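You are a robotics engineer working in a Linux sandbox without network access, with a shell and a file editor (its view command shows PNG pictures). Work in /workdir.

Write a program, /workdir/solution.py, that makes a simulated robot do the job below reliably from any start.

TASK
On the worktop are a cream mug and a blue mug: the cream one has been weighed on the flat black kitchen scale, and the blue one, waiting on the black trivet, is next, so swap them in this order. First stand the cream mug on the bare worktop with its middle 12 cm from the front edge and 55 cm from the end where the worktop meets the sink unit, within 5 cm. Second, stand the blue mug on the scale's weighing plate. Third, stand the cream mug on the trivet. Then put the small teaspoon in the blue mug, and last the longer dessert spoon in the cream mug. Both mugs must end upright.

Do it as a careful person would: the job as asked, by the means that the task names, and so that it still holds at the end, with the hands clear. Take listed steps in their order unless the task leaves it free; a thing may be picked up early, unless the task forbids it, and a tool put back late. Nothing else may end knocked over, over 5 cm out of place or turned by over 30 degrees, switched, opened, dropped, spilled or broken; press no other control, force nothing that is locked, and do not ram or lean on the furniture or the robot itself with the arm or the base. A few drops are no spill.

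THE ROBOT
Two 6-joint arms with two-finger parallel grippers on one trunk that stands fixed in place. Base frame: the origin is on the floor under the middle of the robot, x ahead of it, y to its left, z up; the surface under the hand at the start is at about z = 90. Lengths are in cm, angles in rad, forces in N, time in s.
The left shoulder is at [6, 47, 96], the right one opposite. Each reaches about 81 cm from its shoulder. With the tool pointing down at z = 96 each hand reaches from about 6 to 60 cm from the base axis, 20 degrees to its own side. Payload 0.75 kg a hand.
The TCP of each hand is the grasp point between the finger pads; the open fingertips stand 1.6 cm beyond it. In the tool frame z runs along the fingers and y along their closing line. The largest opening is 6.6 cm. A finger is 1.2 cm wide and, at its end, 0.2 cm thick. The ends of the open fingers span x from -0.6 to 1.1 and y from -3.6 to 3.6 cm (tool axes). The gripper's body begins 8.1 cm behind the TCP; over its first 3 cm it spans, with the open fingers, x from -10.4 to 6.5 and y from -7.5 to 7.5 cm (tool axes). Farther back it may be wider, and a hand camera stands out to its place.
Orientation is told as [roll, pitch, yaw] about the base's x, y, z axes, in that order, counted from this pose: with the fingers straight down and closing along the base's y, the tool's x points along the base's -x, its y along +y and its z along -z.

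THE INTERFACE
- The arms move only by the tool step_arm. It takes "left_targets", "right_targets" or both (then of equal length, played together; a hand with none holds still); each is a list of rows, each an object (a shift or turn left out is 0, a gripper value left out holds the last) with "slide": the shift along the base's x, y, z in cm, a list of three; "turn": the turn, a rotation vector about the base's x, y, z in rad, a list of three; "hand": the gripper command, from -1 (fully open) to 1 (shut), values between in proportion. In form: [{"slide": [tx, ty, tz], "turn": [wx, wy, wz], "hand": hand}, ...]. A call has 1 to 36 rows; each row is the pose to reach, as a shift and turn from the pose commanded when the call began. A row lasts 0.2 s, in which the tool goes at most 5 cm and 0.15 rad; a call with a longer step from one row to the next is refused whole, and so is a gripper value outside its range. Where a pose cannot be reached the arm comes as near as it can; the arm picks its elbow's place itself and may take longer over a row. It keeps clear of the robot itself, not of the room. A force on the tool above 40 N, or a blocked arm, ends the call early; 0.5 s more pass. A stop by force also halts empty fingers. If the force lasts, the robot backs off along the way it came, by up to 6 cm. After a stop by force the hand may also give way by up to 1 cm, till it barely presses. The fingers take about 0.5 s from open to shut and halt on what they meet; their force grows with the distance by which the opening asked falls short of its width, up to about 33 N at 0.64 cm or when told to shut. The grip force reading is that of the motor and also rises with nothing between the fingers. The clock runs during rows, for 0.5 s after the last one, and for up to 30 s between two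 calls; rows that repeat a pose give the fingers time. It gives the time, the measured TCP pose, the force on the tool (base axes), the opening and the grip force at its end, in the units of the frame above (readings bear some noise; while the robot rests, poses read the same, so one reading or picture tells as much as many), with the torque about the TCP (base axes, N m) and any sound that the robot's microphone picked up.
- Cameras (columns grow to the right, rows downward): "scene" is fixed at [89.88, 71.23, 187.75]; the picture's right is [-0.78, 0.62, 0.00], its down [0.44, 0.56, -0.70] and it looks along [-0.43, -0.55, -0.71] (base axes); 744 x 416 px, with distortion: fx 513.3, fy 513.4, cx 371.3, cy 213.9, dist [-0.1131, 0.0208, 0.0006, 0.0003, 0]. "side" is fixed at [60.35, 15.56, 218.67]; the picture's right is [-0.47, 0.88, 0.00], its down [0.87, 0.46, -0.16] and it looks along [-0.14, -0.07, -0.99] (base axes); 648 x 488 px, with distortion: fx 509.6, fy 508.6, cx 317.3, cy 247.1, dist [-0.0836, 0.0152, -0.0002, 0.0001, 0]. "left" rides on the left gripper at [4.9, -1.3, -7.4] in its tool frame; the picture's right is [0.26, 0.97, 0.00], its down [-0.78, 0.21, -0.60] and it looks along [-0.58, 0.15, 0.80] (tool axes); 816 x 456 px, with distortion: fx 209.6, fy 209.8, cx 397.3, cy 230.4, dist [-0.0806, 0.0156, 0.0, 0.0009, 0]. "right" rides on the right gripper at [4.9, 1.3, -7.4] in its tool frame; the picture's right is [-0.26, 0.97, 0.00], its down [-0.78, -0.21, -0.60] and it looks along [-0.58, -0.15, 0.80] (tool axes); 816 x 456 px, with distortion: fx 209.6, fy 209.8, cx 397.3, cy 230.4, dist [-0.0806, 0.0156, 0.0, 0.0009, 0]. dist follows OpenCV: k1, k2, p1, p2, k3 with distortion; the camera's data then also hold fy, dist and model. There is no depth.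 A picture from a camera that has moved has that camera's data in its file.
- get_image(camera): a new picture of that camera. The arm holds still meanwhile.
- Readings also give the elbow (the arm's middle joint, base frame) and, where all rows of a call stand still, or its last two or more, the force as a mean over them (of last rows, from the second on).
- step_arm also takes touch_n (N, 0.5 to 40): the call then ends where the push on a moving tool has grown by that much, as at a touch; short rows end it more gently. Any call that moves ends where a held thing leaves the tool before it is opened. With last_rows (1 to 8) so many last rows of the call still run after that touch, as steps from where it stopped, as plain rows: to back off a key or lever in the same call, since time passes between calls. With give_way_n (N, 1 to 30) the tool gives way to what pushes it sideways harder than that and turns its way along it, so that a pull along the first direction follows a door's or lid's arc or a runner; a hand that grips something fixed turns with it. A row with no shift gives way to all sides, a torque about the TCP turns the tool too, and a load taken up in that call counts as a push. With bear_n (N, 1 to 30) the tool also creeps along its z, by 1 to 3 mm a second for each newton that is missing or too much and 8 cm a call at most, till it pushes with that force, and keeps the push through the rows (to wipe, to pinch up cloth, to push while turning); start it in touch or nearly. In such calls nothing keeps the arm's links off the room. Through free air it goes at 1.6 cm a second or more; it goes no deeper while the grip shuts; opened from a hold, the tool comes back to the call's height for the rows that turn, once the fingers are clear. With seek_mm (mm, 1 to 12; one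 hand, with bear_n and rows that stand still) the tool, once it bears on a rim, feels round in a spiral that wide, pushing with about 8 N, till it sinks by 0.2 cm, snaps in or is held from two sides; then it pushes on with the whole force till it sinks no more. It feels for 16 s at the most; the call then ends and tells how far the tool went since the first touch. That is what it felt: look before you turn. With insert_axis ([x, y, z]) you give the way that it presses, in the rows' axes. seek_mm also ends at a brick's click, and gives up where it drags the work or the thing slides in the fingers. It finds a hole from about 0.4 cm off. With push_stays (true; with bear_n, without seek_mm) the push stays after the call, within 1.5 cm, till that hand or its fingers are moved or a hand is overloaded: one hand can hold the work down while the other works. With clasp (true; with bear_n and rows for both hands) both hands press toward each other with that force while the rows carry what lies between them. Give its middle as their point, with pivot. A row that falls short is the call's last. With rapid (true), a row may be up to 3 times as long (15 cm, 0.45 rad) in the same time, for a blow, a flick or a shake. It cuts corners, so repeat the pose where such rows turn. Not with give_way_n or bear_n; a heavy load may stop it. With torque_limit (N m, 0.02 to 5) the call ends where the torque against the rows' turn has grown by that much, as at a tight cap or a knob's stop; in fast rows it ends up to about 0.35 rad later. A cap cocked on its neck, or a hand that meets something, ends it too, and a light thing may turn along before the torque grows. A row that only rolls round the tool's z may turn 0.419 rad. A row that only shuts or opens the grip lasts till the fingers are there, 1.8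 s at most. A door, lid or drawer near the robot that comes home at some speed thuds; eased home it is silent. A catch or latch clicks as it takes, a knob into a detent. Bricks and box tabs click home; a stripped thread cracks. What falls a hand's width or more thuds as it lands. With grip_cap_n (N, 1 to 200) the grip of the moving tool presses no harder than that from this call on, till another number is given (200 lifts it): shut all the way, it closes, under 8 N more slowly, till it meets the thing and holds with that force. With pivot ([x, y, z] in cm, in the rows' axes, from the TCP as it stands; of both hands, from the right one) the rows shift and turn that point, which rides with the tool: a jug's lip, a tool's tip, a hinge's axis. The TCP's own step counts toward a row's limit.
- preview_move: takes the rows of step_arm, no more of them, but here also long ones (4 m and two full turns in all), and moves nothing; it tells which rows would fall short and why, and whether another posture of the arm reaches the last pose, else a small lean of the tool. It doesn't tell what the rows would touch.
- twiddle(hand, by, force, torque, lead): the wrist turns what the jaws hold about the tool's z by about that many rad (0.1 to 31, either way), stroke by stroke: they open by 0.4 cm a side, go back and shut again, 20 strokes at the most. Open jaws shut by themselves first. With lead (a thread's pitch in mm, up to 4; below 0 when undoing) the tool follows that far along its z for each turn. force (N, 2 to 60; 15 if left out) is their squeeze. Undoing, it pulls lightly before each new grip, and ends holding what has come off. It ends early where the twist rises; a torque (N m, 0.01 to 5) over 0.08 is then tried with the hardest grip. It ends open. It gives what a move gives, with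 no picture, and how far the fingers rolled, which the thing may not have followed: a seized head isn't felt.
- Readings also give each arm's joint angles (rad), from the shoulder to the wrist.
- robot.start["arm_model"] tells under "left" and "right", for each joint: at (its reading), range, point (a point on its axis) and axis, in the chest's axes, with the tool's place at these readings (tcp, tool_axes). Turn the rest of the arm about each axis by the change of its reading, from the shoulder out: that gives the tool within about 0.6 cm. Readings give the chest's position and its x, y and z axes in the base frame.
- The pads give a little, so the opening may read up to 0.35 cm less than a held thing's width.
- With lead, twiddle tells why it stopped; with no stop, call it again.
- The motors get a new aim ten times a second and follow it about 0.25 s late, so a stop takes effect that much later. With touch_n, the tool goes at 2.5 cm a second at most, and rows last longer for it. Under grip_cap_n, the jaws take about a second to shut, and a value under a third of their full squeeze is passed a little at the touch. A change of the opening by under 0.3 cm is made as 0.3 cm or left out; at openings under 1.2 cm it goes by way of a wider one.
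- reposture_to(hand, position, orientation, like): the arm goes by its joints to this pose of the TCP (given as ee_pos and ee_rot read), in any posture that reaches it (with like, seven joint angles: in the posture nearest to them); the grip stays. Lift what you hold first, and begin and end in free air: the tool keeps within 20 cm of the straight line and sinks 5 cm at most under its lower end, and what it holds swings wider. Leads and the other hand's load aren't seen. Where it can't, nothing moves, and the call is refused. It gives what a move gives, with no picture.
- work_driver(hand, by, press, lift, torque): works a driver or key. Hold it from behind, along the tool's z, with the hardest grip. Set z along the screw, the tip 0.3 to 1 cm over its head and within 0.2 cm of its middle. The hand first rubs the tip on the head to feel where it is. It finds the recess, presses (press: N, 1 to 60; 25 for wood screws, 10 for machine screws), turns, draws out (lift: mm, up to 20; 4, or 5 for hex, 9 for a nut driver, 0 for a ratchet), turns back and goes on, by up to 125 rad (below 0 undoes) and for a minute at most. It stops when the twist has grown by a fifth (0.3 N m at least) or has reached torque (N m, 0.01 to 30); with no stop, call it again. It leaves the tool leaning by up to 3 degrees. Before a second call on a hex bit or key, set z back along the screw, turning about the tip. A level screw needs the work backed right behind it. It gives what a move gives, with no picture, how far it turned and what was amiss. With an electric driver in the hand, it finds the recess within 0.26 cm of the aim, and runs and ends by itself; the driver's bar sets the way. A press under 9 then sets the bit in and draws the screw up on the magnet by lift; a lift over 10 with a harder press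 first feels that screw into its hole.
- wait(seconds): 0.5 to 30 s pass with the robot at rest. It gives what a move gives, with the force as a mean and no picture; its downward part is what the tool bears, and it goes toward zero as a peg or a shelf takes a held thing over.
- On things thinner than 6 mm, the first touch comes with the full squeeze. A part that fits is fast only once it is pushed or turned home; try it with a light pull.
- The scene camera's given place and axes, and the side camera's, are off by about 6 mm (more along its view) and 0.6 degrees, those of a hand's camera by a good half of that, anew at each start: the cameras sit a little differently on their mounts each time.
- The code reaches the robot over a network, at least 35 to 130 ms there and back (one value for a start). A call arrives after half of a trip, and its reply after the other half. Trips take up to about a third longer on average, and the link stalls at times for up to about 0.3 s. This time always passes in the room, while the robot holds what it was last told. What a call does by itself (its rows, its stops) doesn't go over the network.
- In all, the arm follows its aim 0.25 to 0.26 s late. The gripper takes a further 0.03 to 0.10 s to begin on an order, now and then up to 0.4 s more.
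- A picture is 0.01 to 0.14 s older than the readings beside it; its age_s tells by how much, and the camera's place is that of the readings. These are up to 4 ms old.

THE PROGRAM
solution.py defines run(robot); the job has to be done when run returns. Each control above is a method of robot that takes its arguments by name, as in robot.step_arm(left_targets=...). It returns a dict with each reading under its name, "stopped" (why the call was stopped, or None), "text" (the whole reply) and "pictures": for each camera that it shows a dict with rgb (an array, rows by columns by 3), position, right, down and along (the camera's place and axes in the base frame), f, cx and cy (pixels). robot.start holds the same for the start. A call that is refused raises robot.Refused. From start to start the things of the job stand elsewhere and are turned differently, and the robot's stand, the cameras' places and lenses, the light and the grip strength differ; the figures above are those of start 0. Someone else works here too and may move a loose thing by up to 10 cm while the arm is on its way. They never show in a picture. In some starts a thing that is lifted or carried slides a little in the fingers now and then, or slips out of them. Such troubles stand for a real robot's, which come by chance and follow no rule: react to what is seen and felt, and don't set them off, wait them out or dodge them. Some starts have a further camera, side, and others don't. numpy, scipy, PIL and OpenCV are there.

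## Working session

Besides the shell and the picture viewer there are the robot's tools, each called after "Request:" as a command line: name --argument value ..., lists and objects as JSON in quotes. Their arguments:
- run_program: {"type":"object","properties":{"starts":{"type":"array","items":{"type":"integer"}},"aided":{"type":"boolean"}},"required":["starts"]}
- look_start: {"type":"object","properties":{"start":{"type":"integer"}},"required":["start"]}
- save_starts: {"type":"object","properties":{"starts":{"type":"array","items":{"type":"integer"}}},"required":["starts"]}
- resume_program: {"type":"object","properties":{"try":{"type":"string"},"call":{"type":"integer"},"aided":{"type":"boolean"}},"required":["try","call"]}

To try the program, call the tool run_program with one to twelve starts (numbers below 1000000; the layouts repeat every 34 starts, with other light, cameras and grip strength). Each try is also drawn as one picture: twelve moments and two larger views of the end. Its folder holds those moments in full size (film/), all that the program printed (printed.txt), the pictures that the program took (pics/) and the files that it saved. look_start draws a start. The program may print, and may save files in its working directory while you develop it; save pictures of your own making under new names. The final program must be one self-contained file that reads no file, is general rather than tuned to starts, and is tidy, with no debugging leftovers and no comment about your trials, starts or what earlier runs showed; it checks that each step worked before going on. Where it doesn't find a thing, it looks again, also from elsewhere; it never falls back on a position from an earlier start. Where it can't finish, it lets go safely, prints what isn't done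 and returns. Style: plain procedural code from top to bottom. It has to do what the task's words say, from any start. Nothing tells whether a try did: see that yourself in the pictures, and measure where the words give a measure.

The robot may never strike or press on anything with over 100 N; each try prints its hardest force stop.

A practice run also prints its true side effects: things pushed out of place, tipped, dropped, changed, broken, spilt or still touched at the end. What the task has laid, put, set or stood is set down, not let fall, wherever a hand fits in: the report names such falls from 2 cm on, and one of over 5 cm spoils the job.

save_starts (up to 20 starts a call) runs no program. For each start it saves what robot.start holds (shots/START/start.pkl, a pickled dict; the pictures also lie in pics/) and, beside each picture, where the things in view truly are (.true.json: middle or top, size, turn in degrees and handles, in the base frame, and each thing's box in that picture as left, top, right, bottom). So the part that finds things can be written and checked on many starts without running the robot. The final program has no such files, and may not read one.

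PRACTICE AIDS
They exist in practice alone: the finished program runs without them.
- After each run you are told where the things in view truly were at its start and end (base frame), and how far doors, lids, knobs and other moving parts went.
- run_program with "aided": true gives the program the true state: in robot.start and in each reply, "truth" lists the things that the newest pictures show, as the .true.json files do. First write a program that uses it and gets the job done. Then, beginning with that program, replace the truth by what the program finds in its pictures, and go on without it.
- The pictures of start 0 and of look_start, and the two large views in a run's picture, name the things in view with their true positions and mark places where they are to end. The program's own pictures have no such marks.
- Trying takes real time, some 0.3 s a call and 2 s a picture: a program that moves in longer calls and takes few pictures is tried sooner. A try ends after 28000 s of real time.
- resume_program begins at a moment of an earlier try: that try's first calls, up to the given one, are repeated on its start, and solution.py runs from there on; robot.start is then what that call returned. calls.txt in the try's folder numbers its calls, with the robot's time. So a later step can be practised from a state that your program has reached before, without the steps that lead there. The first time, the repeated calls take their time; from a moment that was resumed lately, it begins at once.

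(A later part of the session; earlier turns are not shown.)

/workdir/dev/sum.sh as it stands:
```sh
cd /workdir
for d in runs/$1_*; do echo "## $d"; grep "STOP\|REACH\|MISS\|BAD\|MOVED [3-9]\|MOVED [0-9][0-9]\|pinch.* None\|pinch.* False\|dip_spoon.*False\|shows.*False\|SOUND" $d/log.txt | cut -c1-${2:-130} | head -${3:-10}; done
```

Request:
run_program --starts '[100,101,102,103,104,105,106,107,108,109,110,111]' --aided true

```text
start 100: the program ran to its end; ended at 293 s after 174 calls; force stops 0; side effects: none; picture: runs/015_start100/film.png
truly, at the start (base frame, cm): mug middle [54.8, 8.8, 96.5], turned -90.0 degrees; clear worktop end top [60.0, 29.0, 90.0], turned -90.0 degrees; mug middle [55.0, -9.2, 96.5], turned -90.0 degrees; kitchen scale pan top [54.8, 10.6, 91.8], turned -90.0 degrees; trivet top [55.0, -7.4, 91.8], turned -90.0 degrees; teaspoon middle [37.6, 25.4, 90.7], turned -167.0 degrees; spoon middle [35.7, -29.4, 90.9], turned -106.0 degrees; top drawer unit drawer middle [50.7, -52.7, 77.8], slid to 0.0 (shut 0.0, open 47.5)
truly, at the end (base frame, cm): mug middle [54.7, -8.6, 96.5], turned -112.0 degrees; clear worktop end top [60.0, 29.0, 90.0], turned -90.0 degrees; mug middle [56.6, 8.9, 96.5], turned -37.0 degrees; kitchen scale pan top [54.8, 10.6, 91.8], turned -90.0 degrees; trivet top [55.0, -7.4, 91.8], turned -90.0 degrees; teaspoon middle [57.0, 8.4, 99.0], turned 142.0 degrees; spoon middle [57.2, -5.0, 100.0], turned -134.0 degrees; top drawer unit drawer middle [50.7, -52.7, 77.8], slid to 0.0 (shut 0.0, open 47.5); new carbon filter middle [68.0, -50.0, 90.3], its own corners [[50.1, -24.0, 90.4], [50.2, -76.2, 90.4], [85.9, -76.2, 90.4], [86.0, -23.9, 90.4]], 100% lying open; new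 grease filter middle [68.0, -50.0, 90.1], its own corners [[50.1, -24.0, 90.1], [50.2, -76.2, 90.1], [85.9, -76.2, 90.1], [85.9, -23.9, 90.1]], 100% lying open
truly, parts that move: top drawer unit drawer slides from 0 (shut) to 475 (open) mm: 0 at the start, 0 to 0 on the way, 0 at the end; kitchen scale tare button slides from 0 (shut) to 2 (open) mm: -0 at the start, -0 to -0 on the way, -0 at the end; left pan cupboard door turns from 0 (shut) to 94 (open) degrees: 0 at the start, 0 to 0 on the way, 0 at the end; second drawer unit drawer slides from 0 (shut) to 475 (open) mm: 0 at the start, 0 to 0 on the way, 0 at the end

start 101: the program ran to its end; ended at 251 s after 148 calls; force stops 0; side effects: none; picture: runs/015_start101/film.png
truly, at the start (base frame, cm): mug middle [49.8, -7.5, 96.5], turned -90.0 degrees; clear worktop end top [55.0, 9.0, 90.0], turned -90.0 degrees; mug middle [50.0, -25.5, 96.5], turned -90.0 degrees; kitchen scale pan top [49.8, -5.7, 91.8], turned -90.0 degrees; trivet top [50.0, -23.7, 91.8], turned -90.0 degrees; teaspoon middle [29.3, 13.0, 90.7], turned -35.0 degrees; spoon middle [25.4, -43.5, 90.9], turned -92.0 degrees; kitchen scale tare button middle [39.4, -11.2, 91.9], slid to -0.0 (shut 0.0, open 0.2); trivet middle [50.0, -23.7, 90.9], turned -90.0 degrees; kitchen scale middle [48.0, -5.7, 90.9], turned -90.0 degrees
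truly, at the end (base frame, cm): mug middle [49.9, -25.5, 96.5], turned -97.0 degrees; clear worktop end top [55.0, 9.0, 90.0], turned -90.0 degrees; mug middle [50.6, -7.0, 96.5], turned -73.0 degrees; kitchen scale pan top [49.8, -5.7, 91.8], turned -90.0 degrees; trivet top [50.0, -23.7, 91.8], turned -90.0 degrees; teaspoon middle [51.9, -7.0, 99.0], turned 129.0 degrees; spoon middle [52.5, -22.5, 100.0], turned -150.0 degrees; trivet middle [50.0, -23.7, 90.9], turned -90.0 degrees; kitchen scale tare button middle [39.4, -11.2, 91.9], slid to -0.0 (shut 0.0, open 0.2)
truly, parts that move: kitchen scale tare button slides from 0 (shut) to 2 (open) mm: -0 at the start, -0 to -0 on the way, -0 at the end; top drawer unit drawer slides from 0 (shut) to 475 (open) mm: 0 at the start, 0 to 0 on the way, 0 at the end

start 102: the program ran to its end; ended at 257 s after 149 calls; force stops 0; side effects: none; picture: runs/015_start102/film.png
truly, at the start (base frame, cm): mug middle [49.8, 9.3, 96.5], turned -90.0 degrees; clear worktop end top [55.0, 24.0, 90.0], turned -90.0 degrees; mug middle [50.0, -8.7, 96.5], turned -90.0 degrees; kitchen scale pan top [49.8, 11.1, 91.8], turned -90.0 degrees; trivet top [50.0, -6.9, 91.8], turned -90.0 degrees; teaspoon middle [28.8, 25.0, 90.7], turned 156.0 degrees; spoon middle [29.9, -18.7, 90.9], turned 174.0 degrees; new carbon filter middle [63.0, -55.0, 90.3], its own corners [[45.1, -29.0, 90.4], [45.2, -81.2, 90.4], [80.9, -81.2, 90.4], [81.0, -28.9, 90.4]], 100% lying open; top drawer unit drawer middle [45.7, -57.7, 77.8], slid to 0.0 (shut 0.0, open 47.5); new grease filter middle [63.0, -55.0, 90.1], its own corners [[45.1, -29.0, 90.1], [45.2, -81.2, 90.1], [80.9, -81.2, 90.1], [80.9, -28.9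, 90.1]], 100% lying open
truly, at the end (base frame, cm): mug middle [49.9, -7.9, 96.5], turned -123.0 degrees; clear worktop end top [55.0, 24.0, 90.0], turned -90.0 degrees; mug middle [52.8, 8.8, 96.5], turned -61.0 degrees; kitchen scale pan top [49.8, 11.1, 91.8], turned -90.0 degrees; trivet top [50.0, -6.9, 91.8], turned -90.0 degrees; teaspoon middle [53.9, 8.9, 99.1], turned 144.0 degrees; spoon middle [52.9, -4.7, 100.0], turned -140.0 degrees; new carbon filter middle [63.0, -55.0, 90.3], its own corners [[45.1, -29.0, 90.4], [45.2, -81.2, 90.4], [80.9, -81.2, 90.4], [81.0, -28.9, 90.4]], 100% lying open; new grease filter middle [63.0, -55.0, 90.1], its own corners [[45.1, -29.0, 90.1], [45.2, -81.2, 90.1], [80.9, -81.2, 90.1], [80.9, -28.9, 90.1]], 100% lying open
truly, parts that move: top drawer unit drawer slides from 0 (shut) to 475 (open) mm: 0 at the start, 0 to 0 on the way, 0 at the end; kitchen scale tare button slides from 0 (shut) to 2 (open) mm: -0 at the start, -0 to -0 on the way, -0 at the end; left pan cupboard door turns from 0 (shut) to 94 (open) degrees: 0 at the start, 0 to 0 on the way, 0 at the end

start 103: the program ran to its end; ended at 267 s after 173 calls; force stops 0; side effects: none; picture: runs/015_start103/film.png
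truly, at the start (base frame, cm): mug middle [49.8, 5.3, 96.5], turned -90.0 degrees; clear worktop end top [55.0, 24.0, 90.0], turned -90.0 degrees; mug middle [50.0, -12.7, 96.5], turned -90.0 degrees; kitchen scale pan top [49.8, 7.1, 91.8], turned -90.0 degrees; trivet top [50.0, -10.9, 91.8], turned -90.0 degrees; teaspoon middle [27.0, 21.6, 90.7], turned 73.0 degrees; spoon middle [28.1, -17.9, 90.9], turned -111.0 degrees; new carbon filter middle [63.0, -55.0, 90.3], its own corners [[45.1, -29.0, 90.4], [45.2, -81.2, 90.4], [80.9, -81.2, 90.4], [81.0, -28.9, 90.4]], 100% lying open; top drawer unit drawer middle [45.7, -57.7, 77.8], slid to 0.0 (shut 0.0, open 47.5); new grease filter middle [63.0, -55.0, 90.1], its own corners [[45.1, -29.0, 90.1], [45.2, -81.2, 90.1], [80.9, -81.2, 90.1], [80.9, -28.9, 90.1]], 100% lying open
truly, at the end (base frame, cm): mug middle [50.0, -12.0, 96.5], turned -109.0 degrees; clear worktop end top [55.0, 24.0, 90.0], turned -90.0 degrees; mug middle [48.7, 3.7, 96.5], turned -78.0 degrees; kitchen scale pan top [49.8, 7.1, 91.8], turned -90.0 degrees; trivet top [50.0, -10.9, 91.8], turned -90.0 degrees; teaspoon middle [50.0, 3.5, 99.1], turned 139.0 degrees; spoon middle [52.8, -8.8, 100.1], turned -140.0 degrees; new carbon filter middle [63.0, -55.0, 90.3], its own corners [[45.1, -29.0, 90.4], [45.2, -81.2, 90.4], [80.9, -81.2, 90.4], [81.0, -28.9, 90.4]], 100% lying open; new grease filter middle [63.0, -55.0, 90.1], its own corners [[45.1, -29.0, 90.1], [45.2, -81.2, 90.1], [80.9, -81.2, 90.1], [80.9, -28.9, 90.1]], 100% lying open; top drawer unit drawer middle [45.7, -57.7, 77.8], slid to 0.0 (shut 0.0, open 47.5)
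truly, parts that move: top drawer unit drawer slides from 0 (shut) to 475 (open) mm: 0 at the start, 0 to 0 on the way, 0 at the end; kitchen scale tare button slides from 0 (shut) to 2 (open) mm: -0 at the start, -0 to -0 on the way, -0 at the end

start 104: the program ran to its end; ended at 352 s after 212 calls; force stops 0; side effects: none; picture: runs/015_start104/film.png
truly, at the start (base frame, cm): mug middle [54.8, -1.6, 96.5], turned -90.0 degrees; clear worktop end top [60.0, 4.0, 90.0], turned -90.0 degrees; mug middle [55.0, -19.6, 96.5], turned -90.0 degrees; kitchen scale pan top [54.8, 0.2, 91.8], turned -90.0 degrees; trivet top [55.0, -17.8, 91.8], turned -90.0 degrees; teaspoon middle [31.9, 21.0, 90.7], turned 132.0 degrees; spoon middle [34.3, -38.4, 90.9], turned 27.0 degrees; kitchen scale tare button middle [44.4, -5.3, 91.9], slid to -0.0 (shut 0.0, open 0.2); trivet middle [55.0, -17.8, 90.9], turned -90.0 degrees; kitchen scale middle [53.0, 0.2, 90.9], turned -90.0 degrees
truly, at the end (base frame, cm): mug middle [55.7, -19.2, 96.5], turned -88.0 degrees; clear worktop end top [60.0, 4.0, 90.0], turned -90.0 degrees; mug middle [54.3, -2.5, 96.5], turned -77.0 degrees; kitchen scale pan top [54.8, 0.2, 91.8], turned -90.0 degrees; trivet top [55.0, -17.8, 91.8], turned -90.0 degrees; teaspoon middle [55.7, -2.5, 99.1], turned 135.0 degrees; spoon middle [57.9, -16.2, 100.1], turned -144.0 degrees; trivet middle [55.0, -17.8, 90.9], turned -90.0 degrees
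truly, parts that move: kitchen scale tare button slides from 0 (shut) to 2 (open) mm: -0 at the start, -0 to -0 on the way, -0 at the end; left pan cupboard door turns from 0 (shut) to 94 (open) degrees: 0 at the start, 0 to 0 on the way, 0 at the end

start 105: the program ran to its end; ended at 294 s after 177 calls; force stops 0; side effects: none; picture: runs/015_start105/film.png
truly, at the start (base frame, cm): mug middle [54.8, 2.6, 96.5], turned -90.0 degrees; clear worktop end top [60.0, 9.0, 90.0], turned -90.0 degrees; mug middle [55.0, -15.4, 96.5], turned -90.0 degrees; kitchen scale pan top [54.8, 4.4, 91.8], turned -90.0 degrees; trivet top [55.0, -13.6, 91.8], turned -90.0 degrees; teaspoon middle [39.3, 21.4, 90.7], turned -87.0 degrees; spoon middle [35.5, -28.5, 90.9], turned -134.0 degrees; kitchen scale tare button middle [44.4, -1.1, 91.9], slid to -0.0 (shut 0.0, open 0.2); trivet middle [55.0, -13.6, 90.9], turned -90.0 degrees; kitchen scale middle [53.0, 4.4, 90.9], turned -90.0 degrees
truly, at the end (base frame, cm): mug middle [54.7, -15.0, 96.5], turned -118.0 degrees; clear worktop end top [60.0, 9.0, 90.0], turned -90.0 degrees; mug middle [53.8, 1.1, 96.5], turned -71.0 degrees; kitchen scale pan top [54.8, 4.4, 91.8], turned -90.0 degrees; trivet top [55.0, -13.6, 91.8], turned -90.0 degrees; teaspoon middle [55.0, 1.2, 99.0], turned 133.0 degrees; spoon middle [57.8, -12.0, 100.0], turned -149.0 degrees
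truly, parts that move: kitchen scale tare button slides from 0 (shut) to 2 (open) mm: -0 at the start, -0 to -0 on the way, -0 at the end

start 106: the program ran to its end; ended at 262 s after 152 calls; force stops 0; side effects: none; picture: runs/015_start106/film.png
truly, at the start (base frame, cm): mug middle [49.8, 8.5, 96.5], turned -90.0 degrees; clear worktop end top [55.0, 14.0, 90.0], turned -90.0 degrees; mug middle [50.0, -9.5, 96.5], turned -90.0 degrees; kitchen scale pan top [49.8, 10.3, 91.8], turned -90.0 degrees; trivet top [50.0, -7.7, 91.8], turned -90.0 degrees; teaspoon middle [32.6, 28.8, 90.7], turned 128.0 degrees; spoon middle [28.4, -28.8, 90.9], turned 60.0 degrees; kitchen scale tare button middle [39.4, 4.8, 91.9], slid to -0.0 (shut 0.0, open 0.2); kitchen scale middle [48.0, 10.3, 90.9], turned -90.0 degrees; trivet middle [50.0, -7.7, 90.9], turned -90.0 degrees
truly, at the end (base frame, cm): mug middle [49.2, -8.9, 96.5], turned -125.0 degrees; clear worktop end top [55.0, 14.0, 90.0], turned -90.0 degrees; mug middle [48.6, 6.9, 96.5], turned -74.0 degrees; kitchen scale pan top [49.8, 10.3, 91.8], turned -90.0 degrees; trivet top [50.0, -7.7, 91.8], turned -90.0 degrees; teaspoon middle [49.9, 7.1, 99.0], turned 139.0 degrees; spoon middle [52.2, -5.8, 100.1], turned -136.0 degrees; new carbon filter middle [63.0, -65.0, 90.3], its own corners [[45.1, -39.0, 90.4], [45.2, -91.2, 90.4], [80.9, -91.2, 90.4], [81.0, -38.9, 90.4]], 100% lying open; new grease filter middle [63.0, -65.0, 90.1], its own corners [[45.1, -39.0, 90.1], [45.2, -91.2, 90.1], [80.9, -91.2, 90.1], [80.9, -38.9, 90.1]], 100% lying open
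truly, parts that move: kitchen scale tare button slides from 0 (shut) to 2 (open) mm: -0 at the start, -0 to -0 on the way, -0 at the end

start 107: the program ran to its end; ended at 303 s after 176 calls; force stops 0; side effects: none; picture: runs/015_start107/film.png
truly, at the start (base frame, cm): mug middle [54.8, 10.6, 96.5], turned -90.0 degrees; clear worktop end top [60.0, 19.0, 90.0], turned -90.0 degrees; mug middle [55.0, -7.4, 96.5], turned -90.0 degrees; kitchen scale pan top [54.8, 12.4, 91.8], turned -90.0 degrees; trivet top [55.0, -5.6, 91.8], turned -90.0 degrees; teaspoon middle [41.3, 32.4, 90.7], turned -4.0 degrees; spoon middle [36.4, -23.4, 90.9], turned 0.0 degrees; kitchen scale tare button middle [44.4, 6.9, 91.9], slid to -0.0 (shut 0.0, open 0.2); kitchen scale middle [53.0, 12.4, 90.9], turned -90.0 degrees
truly, at the end (base frame, cm): mug middle [55.6, -6.3, 96.5], turned -106.0 degrees; clear worktop end top [60.0, 19.0, 90.0], turned -90.0 degrees; mug middle [56.4, 11.0, 96.5], turned -51.0 degrees; kitchen scale pan top [54.8, 12.4, 91.8], turned -90.0 degrees; trivet top [55.0, -5.6, 91.8], turned -90.0 degrees; teaspoon middle [57.2, 10.7, 99.1], turned 147.0 degrees; spoon middle [58.1, -2.8, 100.1], turned -146.0 degrees
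truly, parts that move: kitchen scale tare button slides from 0 (shut) to 2 (open) mm: -0 at the start, -0 to -0 on the way, -0 at the end

start 108: the program ran to its end; ended at 409 s after 230 calls; force stops 0; side effects: none; picture: runs/015_start108/film.png
truly, at the start (base frame, cm): mug middle [49.8, -10.4, 96.5], turned -90.0 degrees; clear worktop end top [55.0, 4.0, 90.0], turned -90.0 degrees; mug middle [50.0, -28.4, 96.5], turned -90.0 degrees; kitchen scale pan top [49.8, -8.6, 91.8], turned -90.0 degrees; teaspoon middle [29.0, 4.8, 90.7], turned 168.0 degrees; spoon middle [29.5, -33.5, 90.9], turned 28.0 degrees; kitchen scale tare button middle [39.4, -14.1, 91.9], slid to -0.0 (shut 0.0, open 0.2); trivet middle [50.0, -26.6, 90.9], turned -90.0 degrees; kitchen scale middle [48.0, -8.6, 90.9], turned -90.0 degrees
truly, at the end (base frame, cm): mug middle [50.2, -28.2, 96.5], turned -96.0 degrees; clear worktop end top [55.0, 4.0, 90.0], turned -90.0 degrees; mug middle [51.9, -8.6, 96.5], turned -57.0 degrees; kitchen scale pan top [49.8, -8.6, 91.8], turned -90.0 degrees; teaspoon middle [52.6, -9.0, 99.1], turned 127.0 degrees; spoon middle [56.4, -23.4, 97.8], turned 32.0 degrees; trivet middle [50.0, -26.6, 90.9], turned -90.0 degrees; kitchen scale tare button middle [39.4, -14.1, 91.9], slid to -0.0 (shut 0.0, open 0.2)
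truly, parts that move: kitchen scale tare button slides from 0 (shut) to 2 (open) mm: -0 at the start, -0 to -0 on the way, -0 at the end
The dessert spoon was let go in the cream mug and lies nowhere else, but does not show there.

start 109: the program ran to its end; ended at 245 s after 150 calls; force stops 0; side effects: none; picture: runs/015_start109/film.png
truly, at the start (base frame, cm): mug middle [54.8, -8.7, 96.5], turned -90.0 degrees; clear worktop end top [60.0, 9.0, 90.0], turned -90.0 degrees; mug middle [55.0, -26.7, 96.5], turned -90.0 degrees; kitchen scale pan top [54.8, -6.9, 91.8], turned -90.0 degrees; trivet top [55.0, -24.9, 91.8], turned -90.0 degrees; teaspoon middle [33.2, 5.0, 90.7], turned 26.0 degrees; spoon middle [38.7, -45.3, 90.9], turned -131.0 degrees; kitchen scale tare button middle [44.4, -12.4, 91.9], slid to -0.0 (shut 0.0, open 0.2); trivet middle [55.0, -24.9, 90.9], turned -90.0 degrees; kitchen scale middle [53.0, -6.9, 90.9], turned -90.0 degrees
truly, at the end (base frame, cm): mug middle [55.1, -26.5, 96.5], turned -99.0 degrees; clear worktop end top [60.0, 9.0, 90.0], turned -90.0 degrees; mug middle [55.4, -8.4, 96.5], turned -77.0 degrees; kitchen scale pan top [54.8, -6.9, 91.8], turned -90.0 degrees; trivet top [55.0, -24.9, 91.8], turned -90.0 degrees; teaspoon middle [56.8, -8.7, 99.2], turned 136.0 degrees; spoon middle [57.8, -23.7, 100.1], turned -160.0 degrees; trivet middle [55.0, -24.9, 90.9], turned -90.0 degrees; kitchen scale tare button middle [44.4, -12.4, 91.9], slid to -0.0 (shut 0.0, open 0.2)
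truly, parts that move: kitchen scale tare button slides from 0 (shut) to 2 (open) mm: -0 at the start, -0 to -0 on the way, -0 at the end; top drawer unit drawer slides from 0 (shut) to 475 (open) mm: 0 at the start, 0 to 0 on the way, 0 at the end

start 110: the program ran to its end; ended at 365 s after 211 calls; force stops 0; side effects: none; picture: runs/015_start110/film.png
truly, at the start (base frame, cm): mug middle [59.8, -6.5, 96.5], turned -90.0 degrees; clear worktop end top [65.0, 9.0, 90.0], turned -90.0 degrees; mug middle [60.0, -24.5, 96.5], turned -90.0 degrees; kitchen scale pan top [59.8, -4.7, 91.8], turned -90.0 degrees; teaspoon middle [40.9, 17.9, 90.7], turned -156.0 degrees; spoon middle [41.7, -39.1, 90.9], turned -180.0 degrees; kitchen scale tare button middle [49.4, -10.2, 91.9], slid to -0.0 (shut 0.0, open 0.2); trivet middle [60.0, -22.7, 90.9], turned -90.0 degrees; kitchen scale middle [58.0, -4.7, 90.9], turned -90.0 degrees
truly, at the end (base frame, cm): mug middle [60.6, -23.8, 96.5], turned -100.0 degrees; clear worktop end top [65.0, 9.0, 90.0], turned -90.0 degrees; mug middle [59.1, -7.4, 96.5], turned -76.0 degrees; kitchen scale pan top [59.8, -4.7, 91.8], turned -90.0 degrees; trivet top [60.0, -22.7, 91.8], turned -90.0 degrees; teaspoon middle [56.6, -4.2, 99.1], turned -47.0 degrees; spoon middle [63.4, -20.9, 100.0], turned -157.0 degrees
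truly, parts that move: kitchen scale tare button slides from 0 (shut) to 2 (open) mm: -0 at the start, -0 to -0 on the way, -0 at the end; top drawer unit drawer slides from 0 (shut) to 475 (open) mm: 0 at the start, 0 to 0 on the way, 0 at the end
The teaspoon was let go in the blue mug and lies nowhere else, but does not show there.

start 111: the program ran to its end; ended at 601 s after 345 calls; force stops 0; side effects: none; picture: runs/015_start111/film.png
truly, at the start (base frame, cm): mug middle [49.8, 8.3, 96.5], turned -90.0 degrees; clear worktop end top [55.0, 14.0, 90.0], turned -90.0 degrees; mug middle [50.0, -9.7, 96.5], turned -90.0 degrees; kitchen scale pan top [49.8, 10.1, 91.8], turned -90.0 degrees; trivet top [50.0, -7.9, 91.8], turned -90.0 degrees; teaspoon middle [25.9, 17.9, 90.7], turned 86.0 degrees; spoon middle [29.4, -33.1, 90.9], turned 34.0 degrees
truly, at the end (base frame, cm): mug middle [50.4, -9.1, 96.5], turned -112.0 degrees; clear worktop end top [55.0, 14.0, 90.0], turned -90.0 degrees; mug middle [51.9, 7.2, 96.5], turned -62.0 degrees; kitchen scale pan top [49.8, 10.1, 91.8], turned -90.0 degrees; trivet top [50.0, -7.9, 91.8], turned -90.0 degrees; teaspoon middle [52.7, 7.0, 99.0], turned 145.0 degrees; spoon middle [53.7, -6.2, 100.2], turned -168.0 degrees; new carbon filter middle [63.0, -65.0, 90.3], its own corners [[45.1, -39.0, 90.4], [45.2, -91.2, 90.4], [80.9, -91.2, 90.4], [81.0, -38.9, 90.4]], 100% lying open; new grease filter middle [63.0, -65.0, 90.1], its own corners [[45.1, -39.0, 90.1], [45.2, -91.2, 90.1], [80.9, -91.2, 90.1], [80.9, -38.9, 90.1]], 100% lying open
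truly, parts that move: kitchen scale tare button slides from 0 (shut) to 2 (open) mm: -0 at the start, -0 to -0 on the way, -0 at the end; top drawer unit drawer slides from 0 (shut) to 475 (open) mm: 0 at the start, 0 to 0 on the way, 0 at the end
```

```bash
cd /workdir && sh dev/sum.sh 015 125 7 | grep -v "^##.*10[19]$"; echo; sed -n '/put_spoon dessert/,$p' runs/015_start108/log.txt | grep -v "view\|MISS" | head -40 | cut -c1-150
```

```text
## runs/015_start100
 loc #54 cream mug MISS rff [0.66 0.41 0.  ] best [31.83 -9.29 90.  ] 0.3s
## runs/015_start102
 loc #55 cream mug MISS lff [0.62 0.28 0.  ] best [31.48  5.71 90.  ] 0.3s
## runs/015_start103
## runs/015_start104
 loc #4 dessert spoon MISS rlrlff [ 0.21  0.85 17.34] best [31.8  22.9  19.81 35.42] 3.6s
 -> pinch_handle teaspoon blue mug None cpu 36
 loc #100 teaspoon MISS l [ 0.09  1.   14.78] best [44.57 11.84 59.05  8.87] 0.9s
 loc #102 teaspoon MISS l [ 0.27  1.   11.09] best [27.82  2.87 26.4  13.88] 0.8s
 loc #104 teaspoon MISS l [ 0.14  1.   19.04] best [44.74 10.88 63.66  8.72] 1.0s
 loc #106 teaspoon MISS l [ 0.1   0.   19.05] best [32.24 19.06 13.46 22.27] 0.9s
 loc #108 teaspoon ok l [ 0.99  0.75 13.54] at [28.7 19.  90. ] -49 MOVED 7.3 err [ 0.1 -0.3  0.3] 0 0.5s
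## runs/015_start105
## runs/015_start106
## runs/015_start107
## runs/015_start108
 loc #4 teaspoon MISS rlrlff [ 0.05  0.   13.57] best [37.03 18.45 28.46  7.93] 3.2s
 loc #7 teaspoon MISS r [ 0.61  1.   15.45] best [ 46.07 -48.37  43.3  -63.57] 1.0s
 loc #10 teaspoon MISS l [ 0.07  0.   13.03] best [25.17  7.87 12.59  4.49] 1.1s
 loc #13 teaspoon MISS r [ 0.2   1.   18.51] best [ 51.99 -36.66  33.91 -32.69] 0.7s
 loc #16 teaspoon MISS l [ 0.1   1.   12.83] best [55.71  0.73 42.94  2.03] 0.6s
   STOP 113 stopped in row 3 (left hand): the held thing left the tool; the commanded pose is now the measured one
 -> dip_spoon left teaspoon blue mug False cpu 43
 loc #117 dessert spoon MISS r [ 0.16  1.   15.5 ] best [ 62.55 -35.6   47.28 -38.27] 0.9s
## runs/015_start110
 shows blue mug False [4.75]
 shows blue mug False [3.19]
 shows blue mug False [3.07]
 shows blue mug False [14.53]
 loc #123 teaspoon MISS l [ 0.28  0.85 12.87] best [33.03  3.34 30.33 -9.24] 0.9s
 loc #125 teaspoon MISS l [ 0.11  1.   14.66] best [31.65 -4.4  42.26  5.72] 0.9s
 loc #127 teaspoon MISS l [ 0.22  0.66 13.47] best [30.97 18.27 30.16  4.82] 0.8s
## runs/015_start111
   STOP 45 stopped in row 3 (left hand): the held thing left the tool; the commanded pose is now the measured one
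 -> pinch_handle teaspoon blue mug None cpu 34
 loc #120 teaspoon MISS l [ 0.06  1.   12.33] best [41.74 20.14 30.07 16.16] 0.9s
 loc #122 teaspoon ok l [ 1.05  1.   13.93] at [28.2 17.  90. ] -98 MOVED 7.8 err [ 0.3 -0.4  0.4] -2 0.5s
 -> pinch_handle teaspoon blue mug None cpu 38
 -> pinch_handle teaspoon blue mug None cpu 40
 -> pinch_handle teaspoon blue mug None cpu 42

== put_spoon dessert spoon cream mug
  move l #155 x1 t=263.6 [ 31.  47. 116.] err [-0.07 -0.01 -0.06] [ 0.1 -0.5  0.4] lag [ -4. -20. -16.  -0.  22.  -5.] w 6.57 F [13.3, -1.1, 7.6]
  move r #156 x1 t=266.0 [ 22.6 -37.6 114. ] err [ 0.12 -0.04 -0.16] [ 0.1 -0.3  0.3] lag [ 10. -20.  -3.   1.  -1.   6.] w 6.6 F [6.6, 2.1, 10.0]
 loc #157 dessert spoon ok r [ 1.06  1.   18.47] at [ 37.9 -29.   90. ] -152 err [0. 0. 0.] 0 0.5s
 -> plan_spoon dessert spoon cream mug ('right', ([ 27.48, -34.67,  91.6 ]), ([ 0., -0., -1.])) cpu 52
  move r #160 x2 t=276.5 [ 31.4 -31.6 114. ] err [ 0.02  0.15 -0.05] [ 0.5 -0.6  0.6] lag [  5.  -3. -18.  -5.  15.  13.] w 6.6 F [-10.1, -4.7, -10.9]
  move r #161 x1 t=278.3 [ 31.4 -31.6 102.6] err [ 0.38 -0.13 -0.06] [ 0.3 -0.6 -0.4] lag [ 2. -6. -2. -2. 11.  8.] w 6.6 F [1.8, 1.9, 6.3]
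 loc #162 dessert spoon ok r [ 1.38  1.   19.38] at [ 37.7 -29.2  90. ] -152 err [-0.1 -0.1  0. ] 0 0.5s
  move r #164 x1 t=283.2 [ 27.3 -34.8  93.1] err [ 0.13 -0.12 -0.15] [ 0.2  0.  -0. ] lag [  3. -30.  -4.  -2.  14.   8.] w 3.2 F [10.9, 6.8, 1.0]
  move r #165 x1 t=284.6 [ 27.3 -34.8  91.4] err [ 0.12 -0.05  0.36] [ 0.3 -0.2  0.1] lag [12.  2.  3. -5.  2. 16.] w 3.2 F [0.8, -2.9, 23.5]
  ease [-0.02  0.03  0.  ] F [-4.2, -0.7, 1.9]
      T 167 spoon (29.6, -33.4, 91.0) 31.0 26
  shut 0.66 32.9 F [4.2, 4.1, 2.7]
 -> pinch_handle dessert spoon cream mug right cpu 53
      T 168 spoon (29.7, -33.4, 94.1) 31.0 26
  move r #168 x1 t=287.4 [ 27.5 -34.7  94.8] err [ 0.11  0.01 -0.02] [ 0.1 -0.1  0.1] lag [  4. -30. -15.  -3.  15.   4.] w 0.66 F [-0.6, 0.6, -9.6]
      T 169 spoon (29.4, -33.5, 104.3) 30.0 27
  move r #169 x1 t=289.6 [ 27.5 -34.7 105. ] err [-0.13 -0.1   0.02] [ 0.1 -0.3 -0.1] lag [  2. -19. -23.  -1.  18.   1.] w 0.65 F [-0.2, 0.0, -9.1]
      T 170 spoon (29.5, -33.5, 104.5) 30.0 29
  move l #170 x1 t=294.6 [ 34.7  -0.5 114. ] err [-0.21 -0.04  0.12] [-0.2  0.  -0.4] lag [  4.  -6. -28.  -5.  11.   2.] w 6.57 F [-6.4, 10.1, -6.1]
      T 171 spoon (40.4, -28.9, 111.9) 130.0 124
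      T 172 spoon (44.6, -28.8, 113.6) 111.0 99
  move r #172 x2 t=306.4 [ 43.8 -29.5 116.2] err [-0.02  0.02 -0.34] [-0.9  0.6 -1. ] lag [ -2. -10.  -2.  16.  -2. -15.] w 0.16 F [-0.9, 1.1, 5.7]
      T 173 spoon (52.5, -25.3, 114.3) 59.0 99
  move r #173 x1 t=308.2 [ 51.1 -26.1 116.2] err [0.11 0.02 0.17] [-0.7 -0.  -0.2] lag [ -0. -11. -15.  51. -13. -45.] w 0.16 F [-12.1, -4.6, -5.2]
 loc #176 cream mug ok lff [1.05 0.76 0.  ] at [ 50.3 -26.5  91.8] -95 err [-0.2 -0.2  0. ] 1 0.2s
  move r #177 x1 t=310.1 [ 51.1 -26.1 116.2] err [ 0.16 -0.09  0.18] [-0.1 -0.3 -0.4] lag [  2. -36.   4. -28. -10.  29.] w 0.16 F [12.0, 4.9, 4.1]
      T 178 spoon (53.2, -24.8, 102.7) 41.0 99
  move r #178 x1 t=313.5 [ 51.1 -26.1 104.2] err [0.08 0.1  0.18] [-0.2 -0.5  0.2] lag [  4. -12.   6.  -1.  -6.   5.] w 0.14 F [1.0, 1.1, 4.5]
      T 179 spoon (56.4, -23.4, 97.8) 32.0 60
  move r #180 x1 t=318.6 [ 42.2 -30.2 109.1] err [ 0.14 -0.05 -0.44] [-0.2  1.1 -0.4] lag [ -1. -37.   6. -32.   1.  27.] w 6.6 F [12.9, 3.5, -0.8]
 -> dip_spoon right dessert spoon cream mug True cpu 54
  move l #181 x1 t=323.6 [ 31.  47. 116.] err [-0.11 -0.04 -0.13] [0.2 0.3 0.6] lag [ -7. -22. -21.   1.  18.  -9.] w 6.57 F [13.0, -0.7, 7.2]
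  move r #182 x1 t=325.0 [ 42.3 -30.3 114. ] err [-0.12  0.23  0.22] [0.  0.  0.1] lag [ -2. -32. -13. -43.  -2.  43.] w 6.6 F [1.5, 1.2, -9.8]
  move r #183 x1 t=327.9 [ 37.6 -32.3 114. ] err [-0.02  0.06  0.01] [ 0.  -0.2  0.1] lag [ -2.  -9. -14.   2.   3.  -3.] w 6.6 F [-9.8, -2.6, -9.2]
 loc #184 cream mug ok r [0.91 0.66 0.  ] at [ 50.3 -26.5  91.8] -95 err [-0.1 -0.1  0. ] 1 0.1s
 shows cream mug False [46.54]
  move r #185 x1 t=330.3 [ 44.8 -29.  114. ] err [-0.09 -0.16 -0.3 ] [ 0.   0.1 -0.2] lag [  0.  -4. -29.   2.  11.   4.] w 6.6 F [-12.0, -5.4, -9.6]
 loc #186 cream mug ok r [0.92 0.52 0.02] at [ 50.3 -26.5  91.8] -95 err [-0.1 -0.1  0. ] 1 0.1s
 shows cream mug False [31.72]
```

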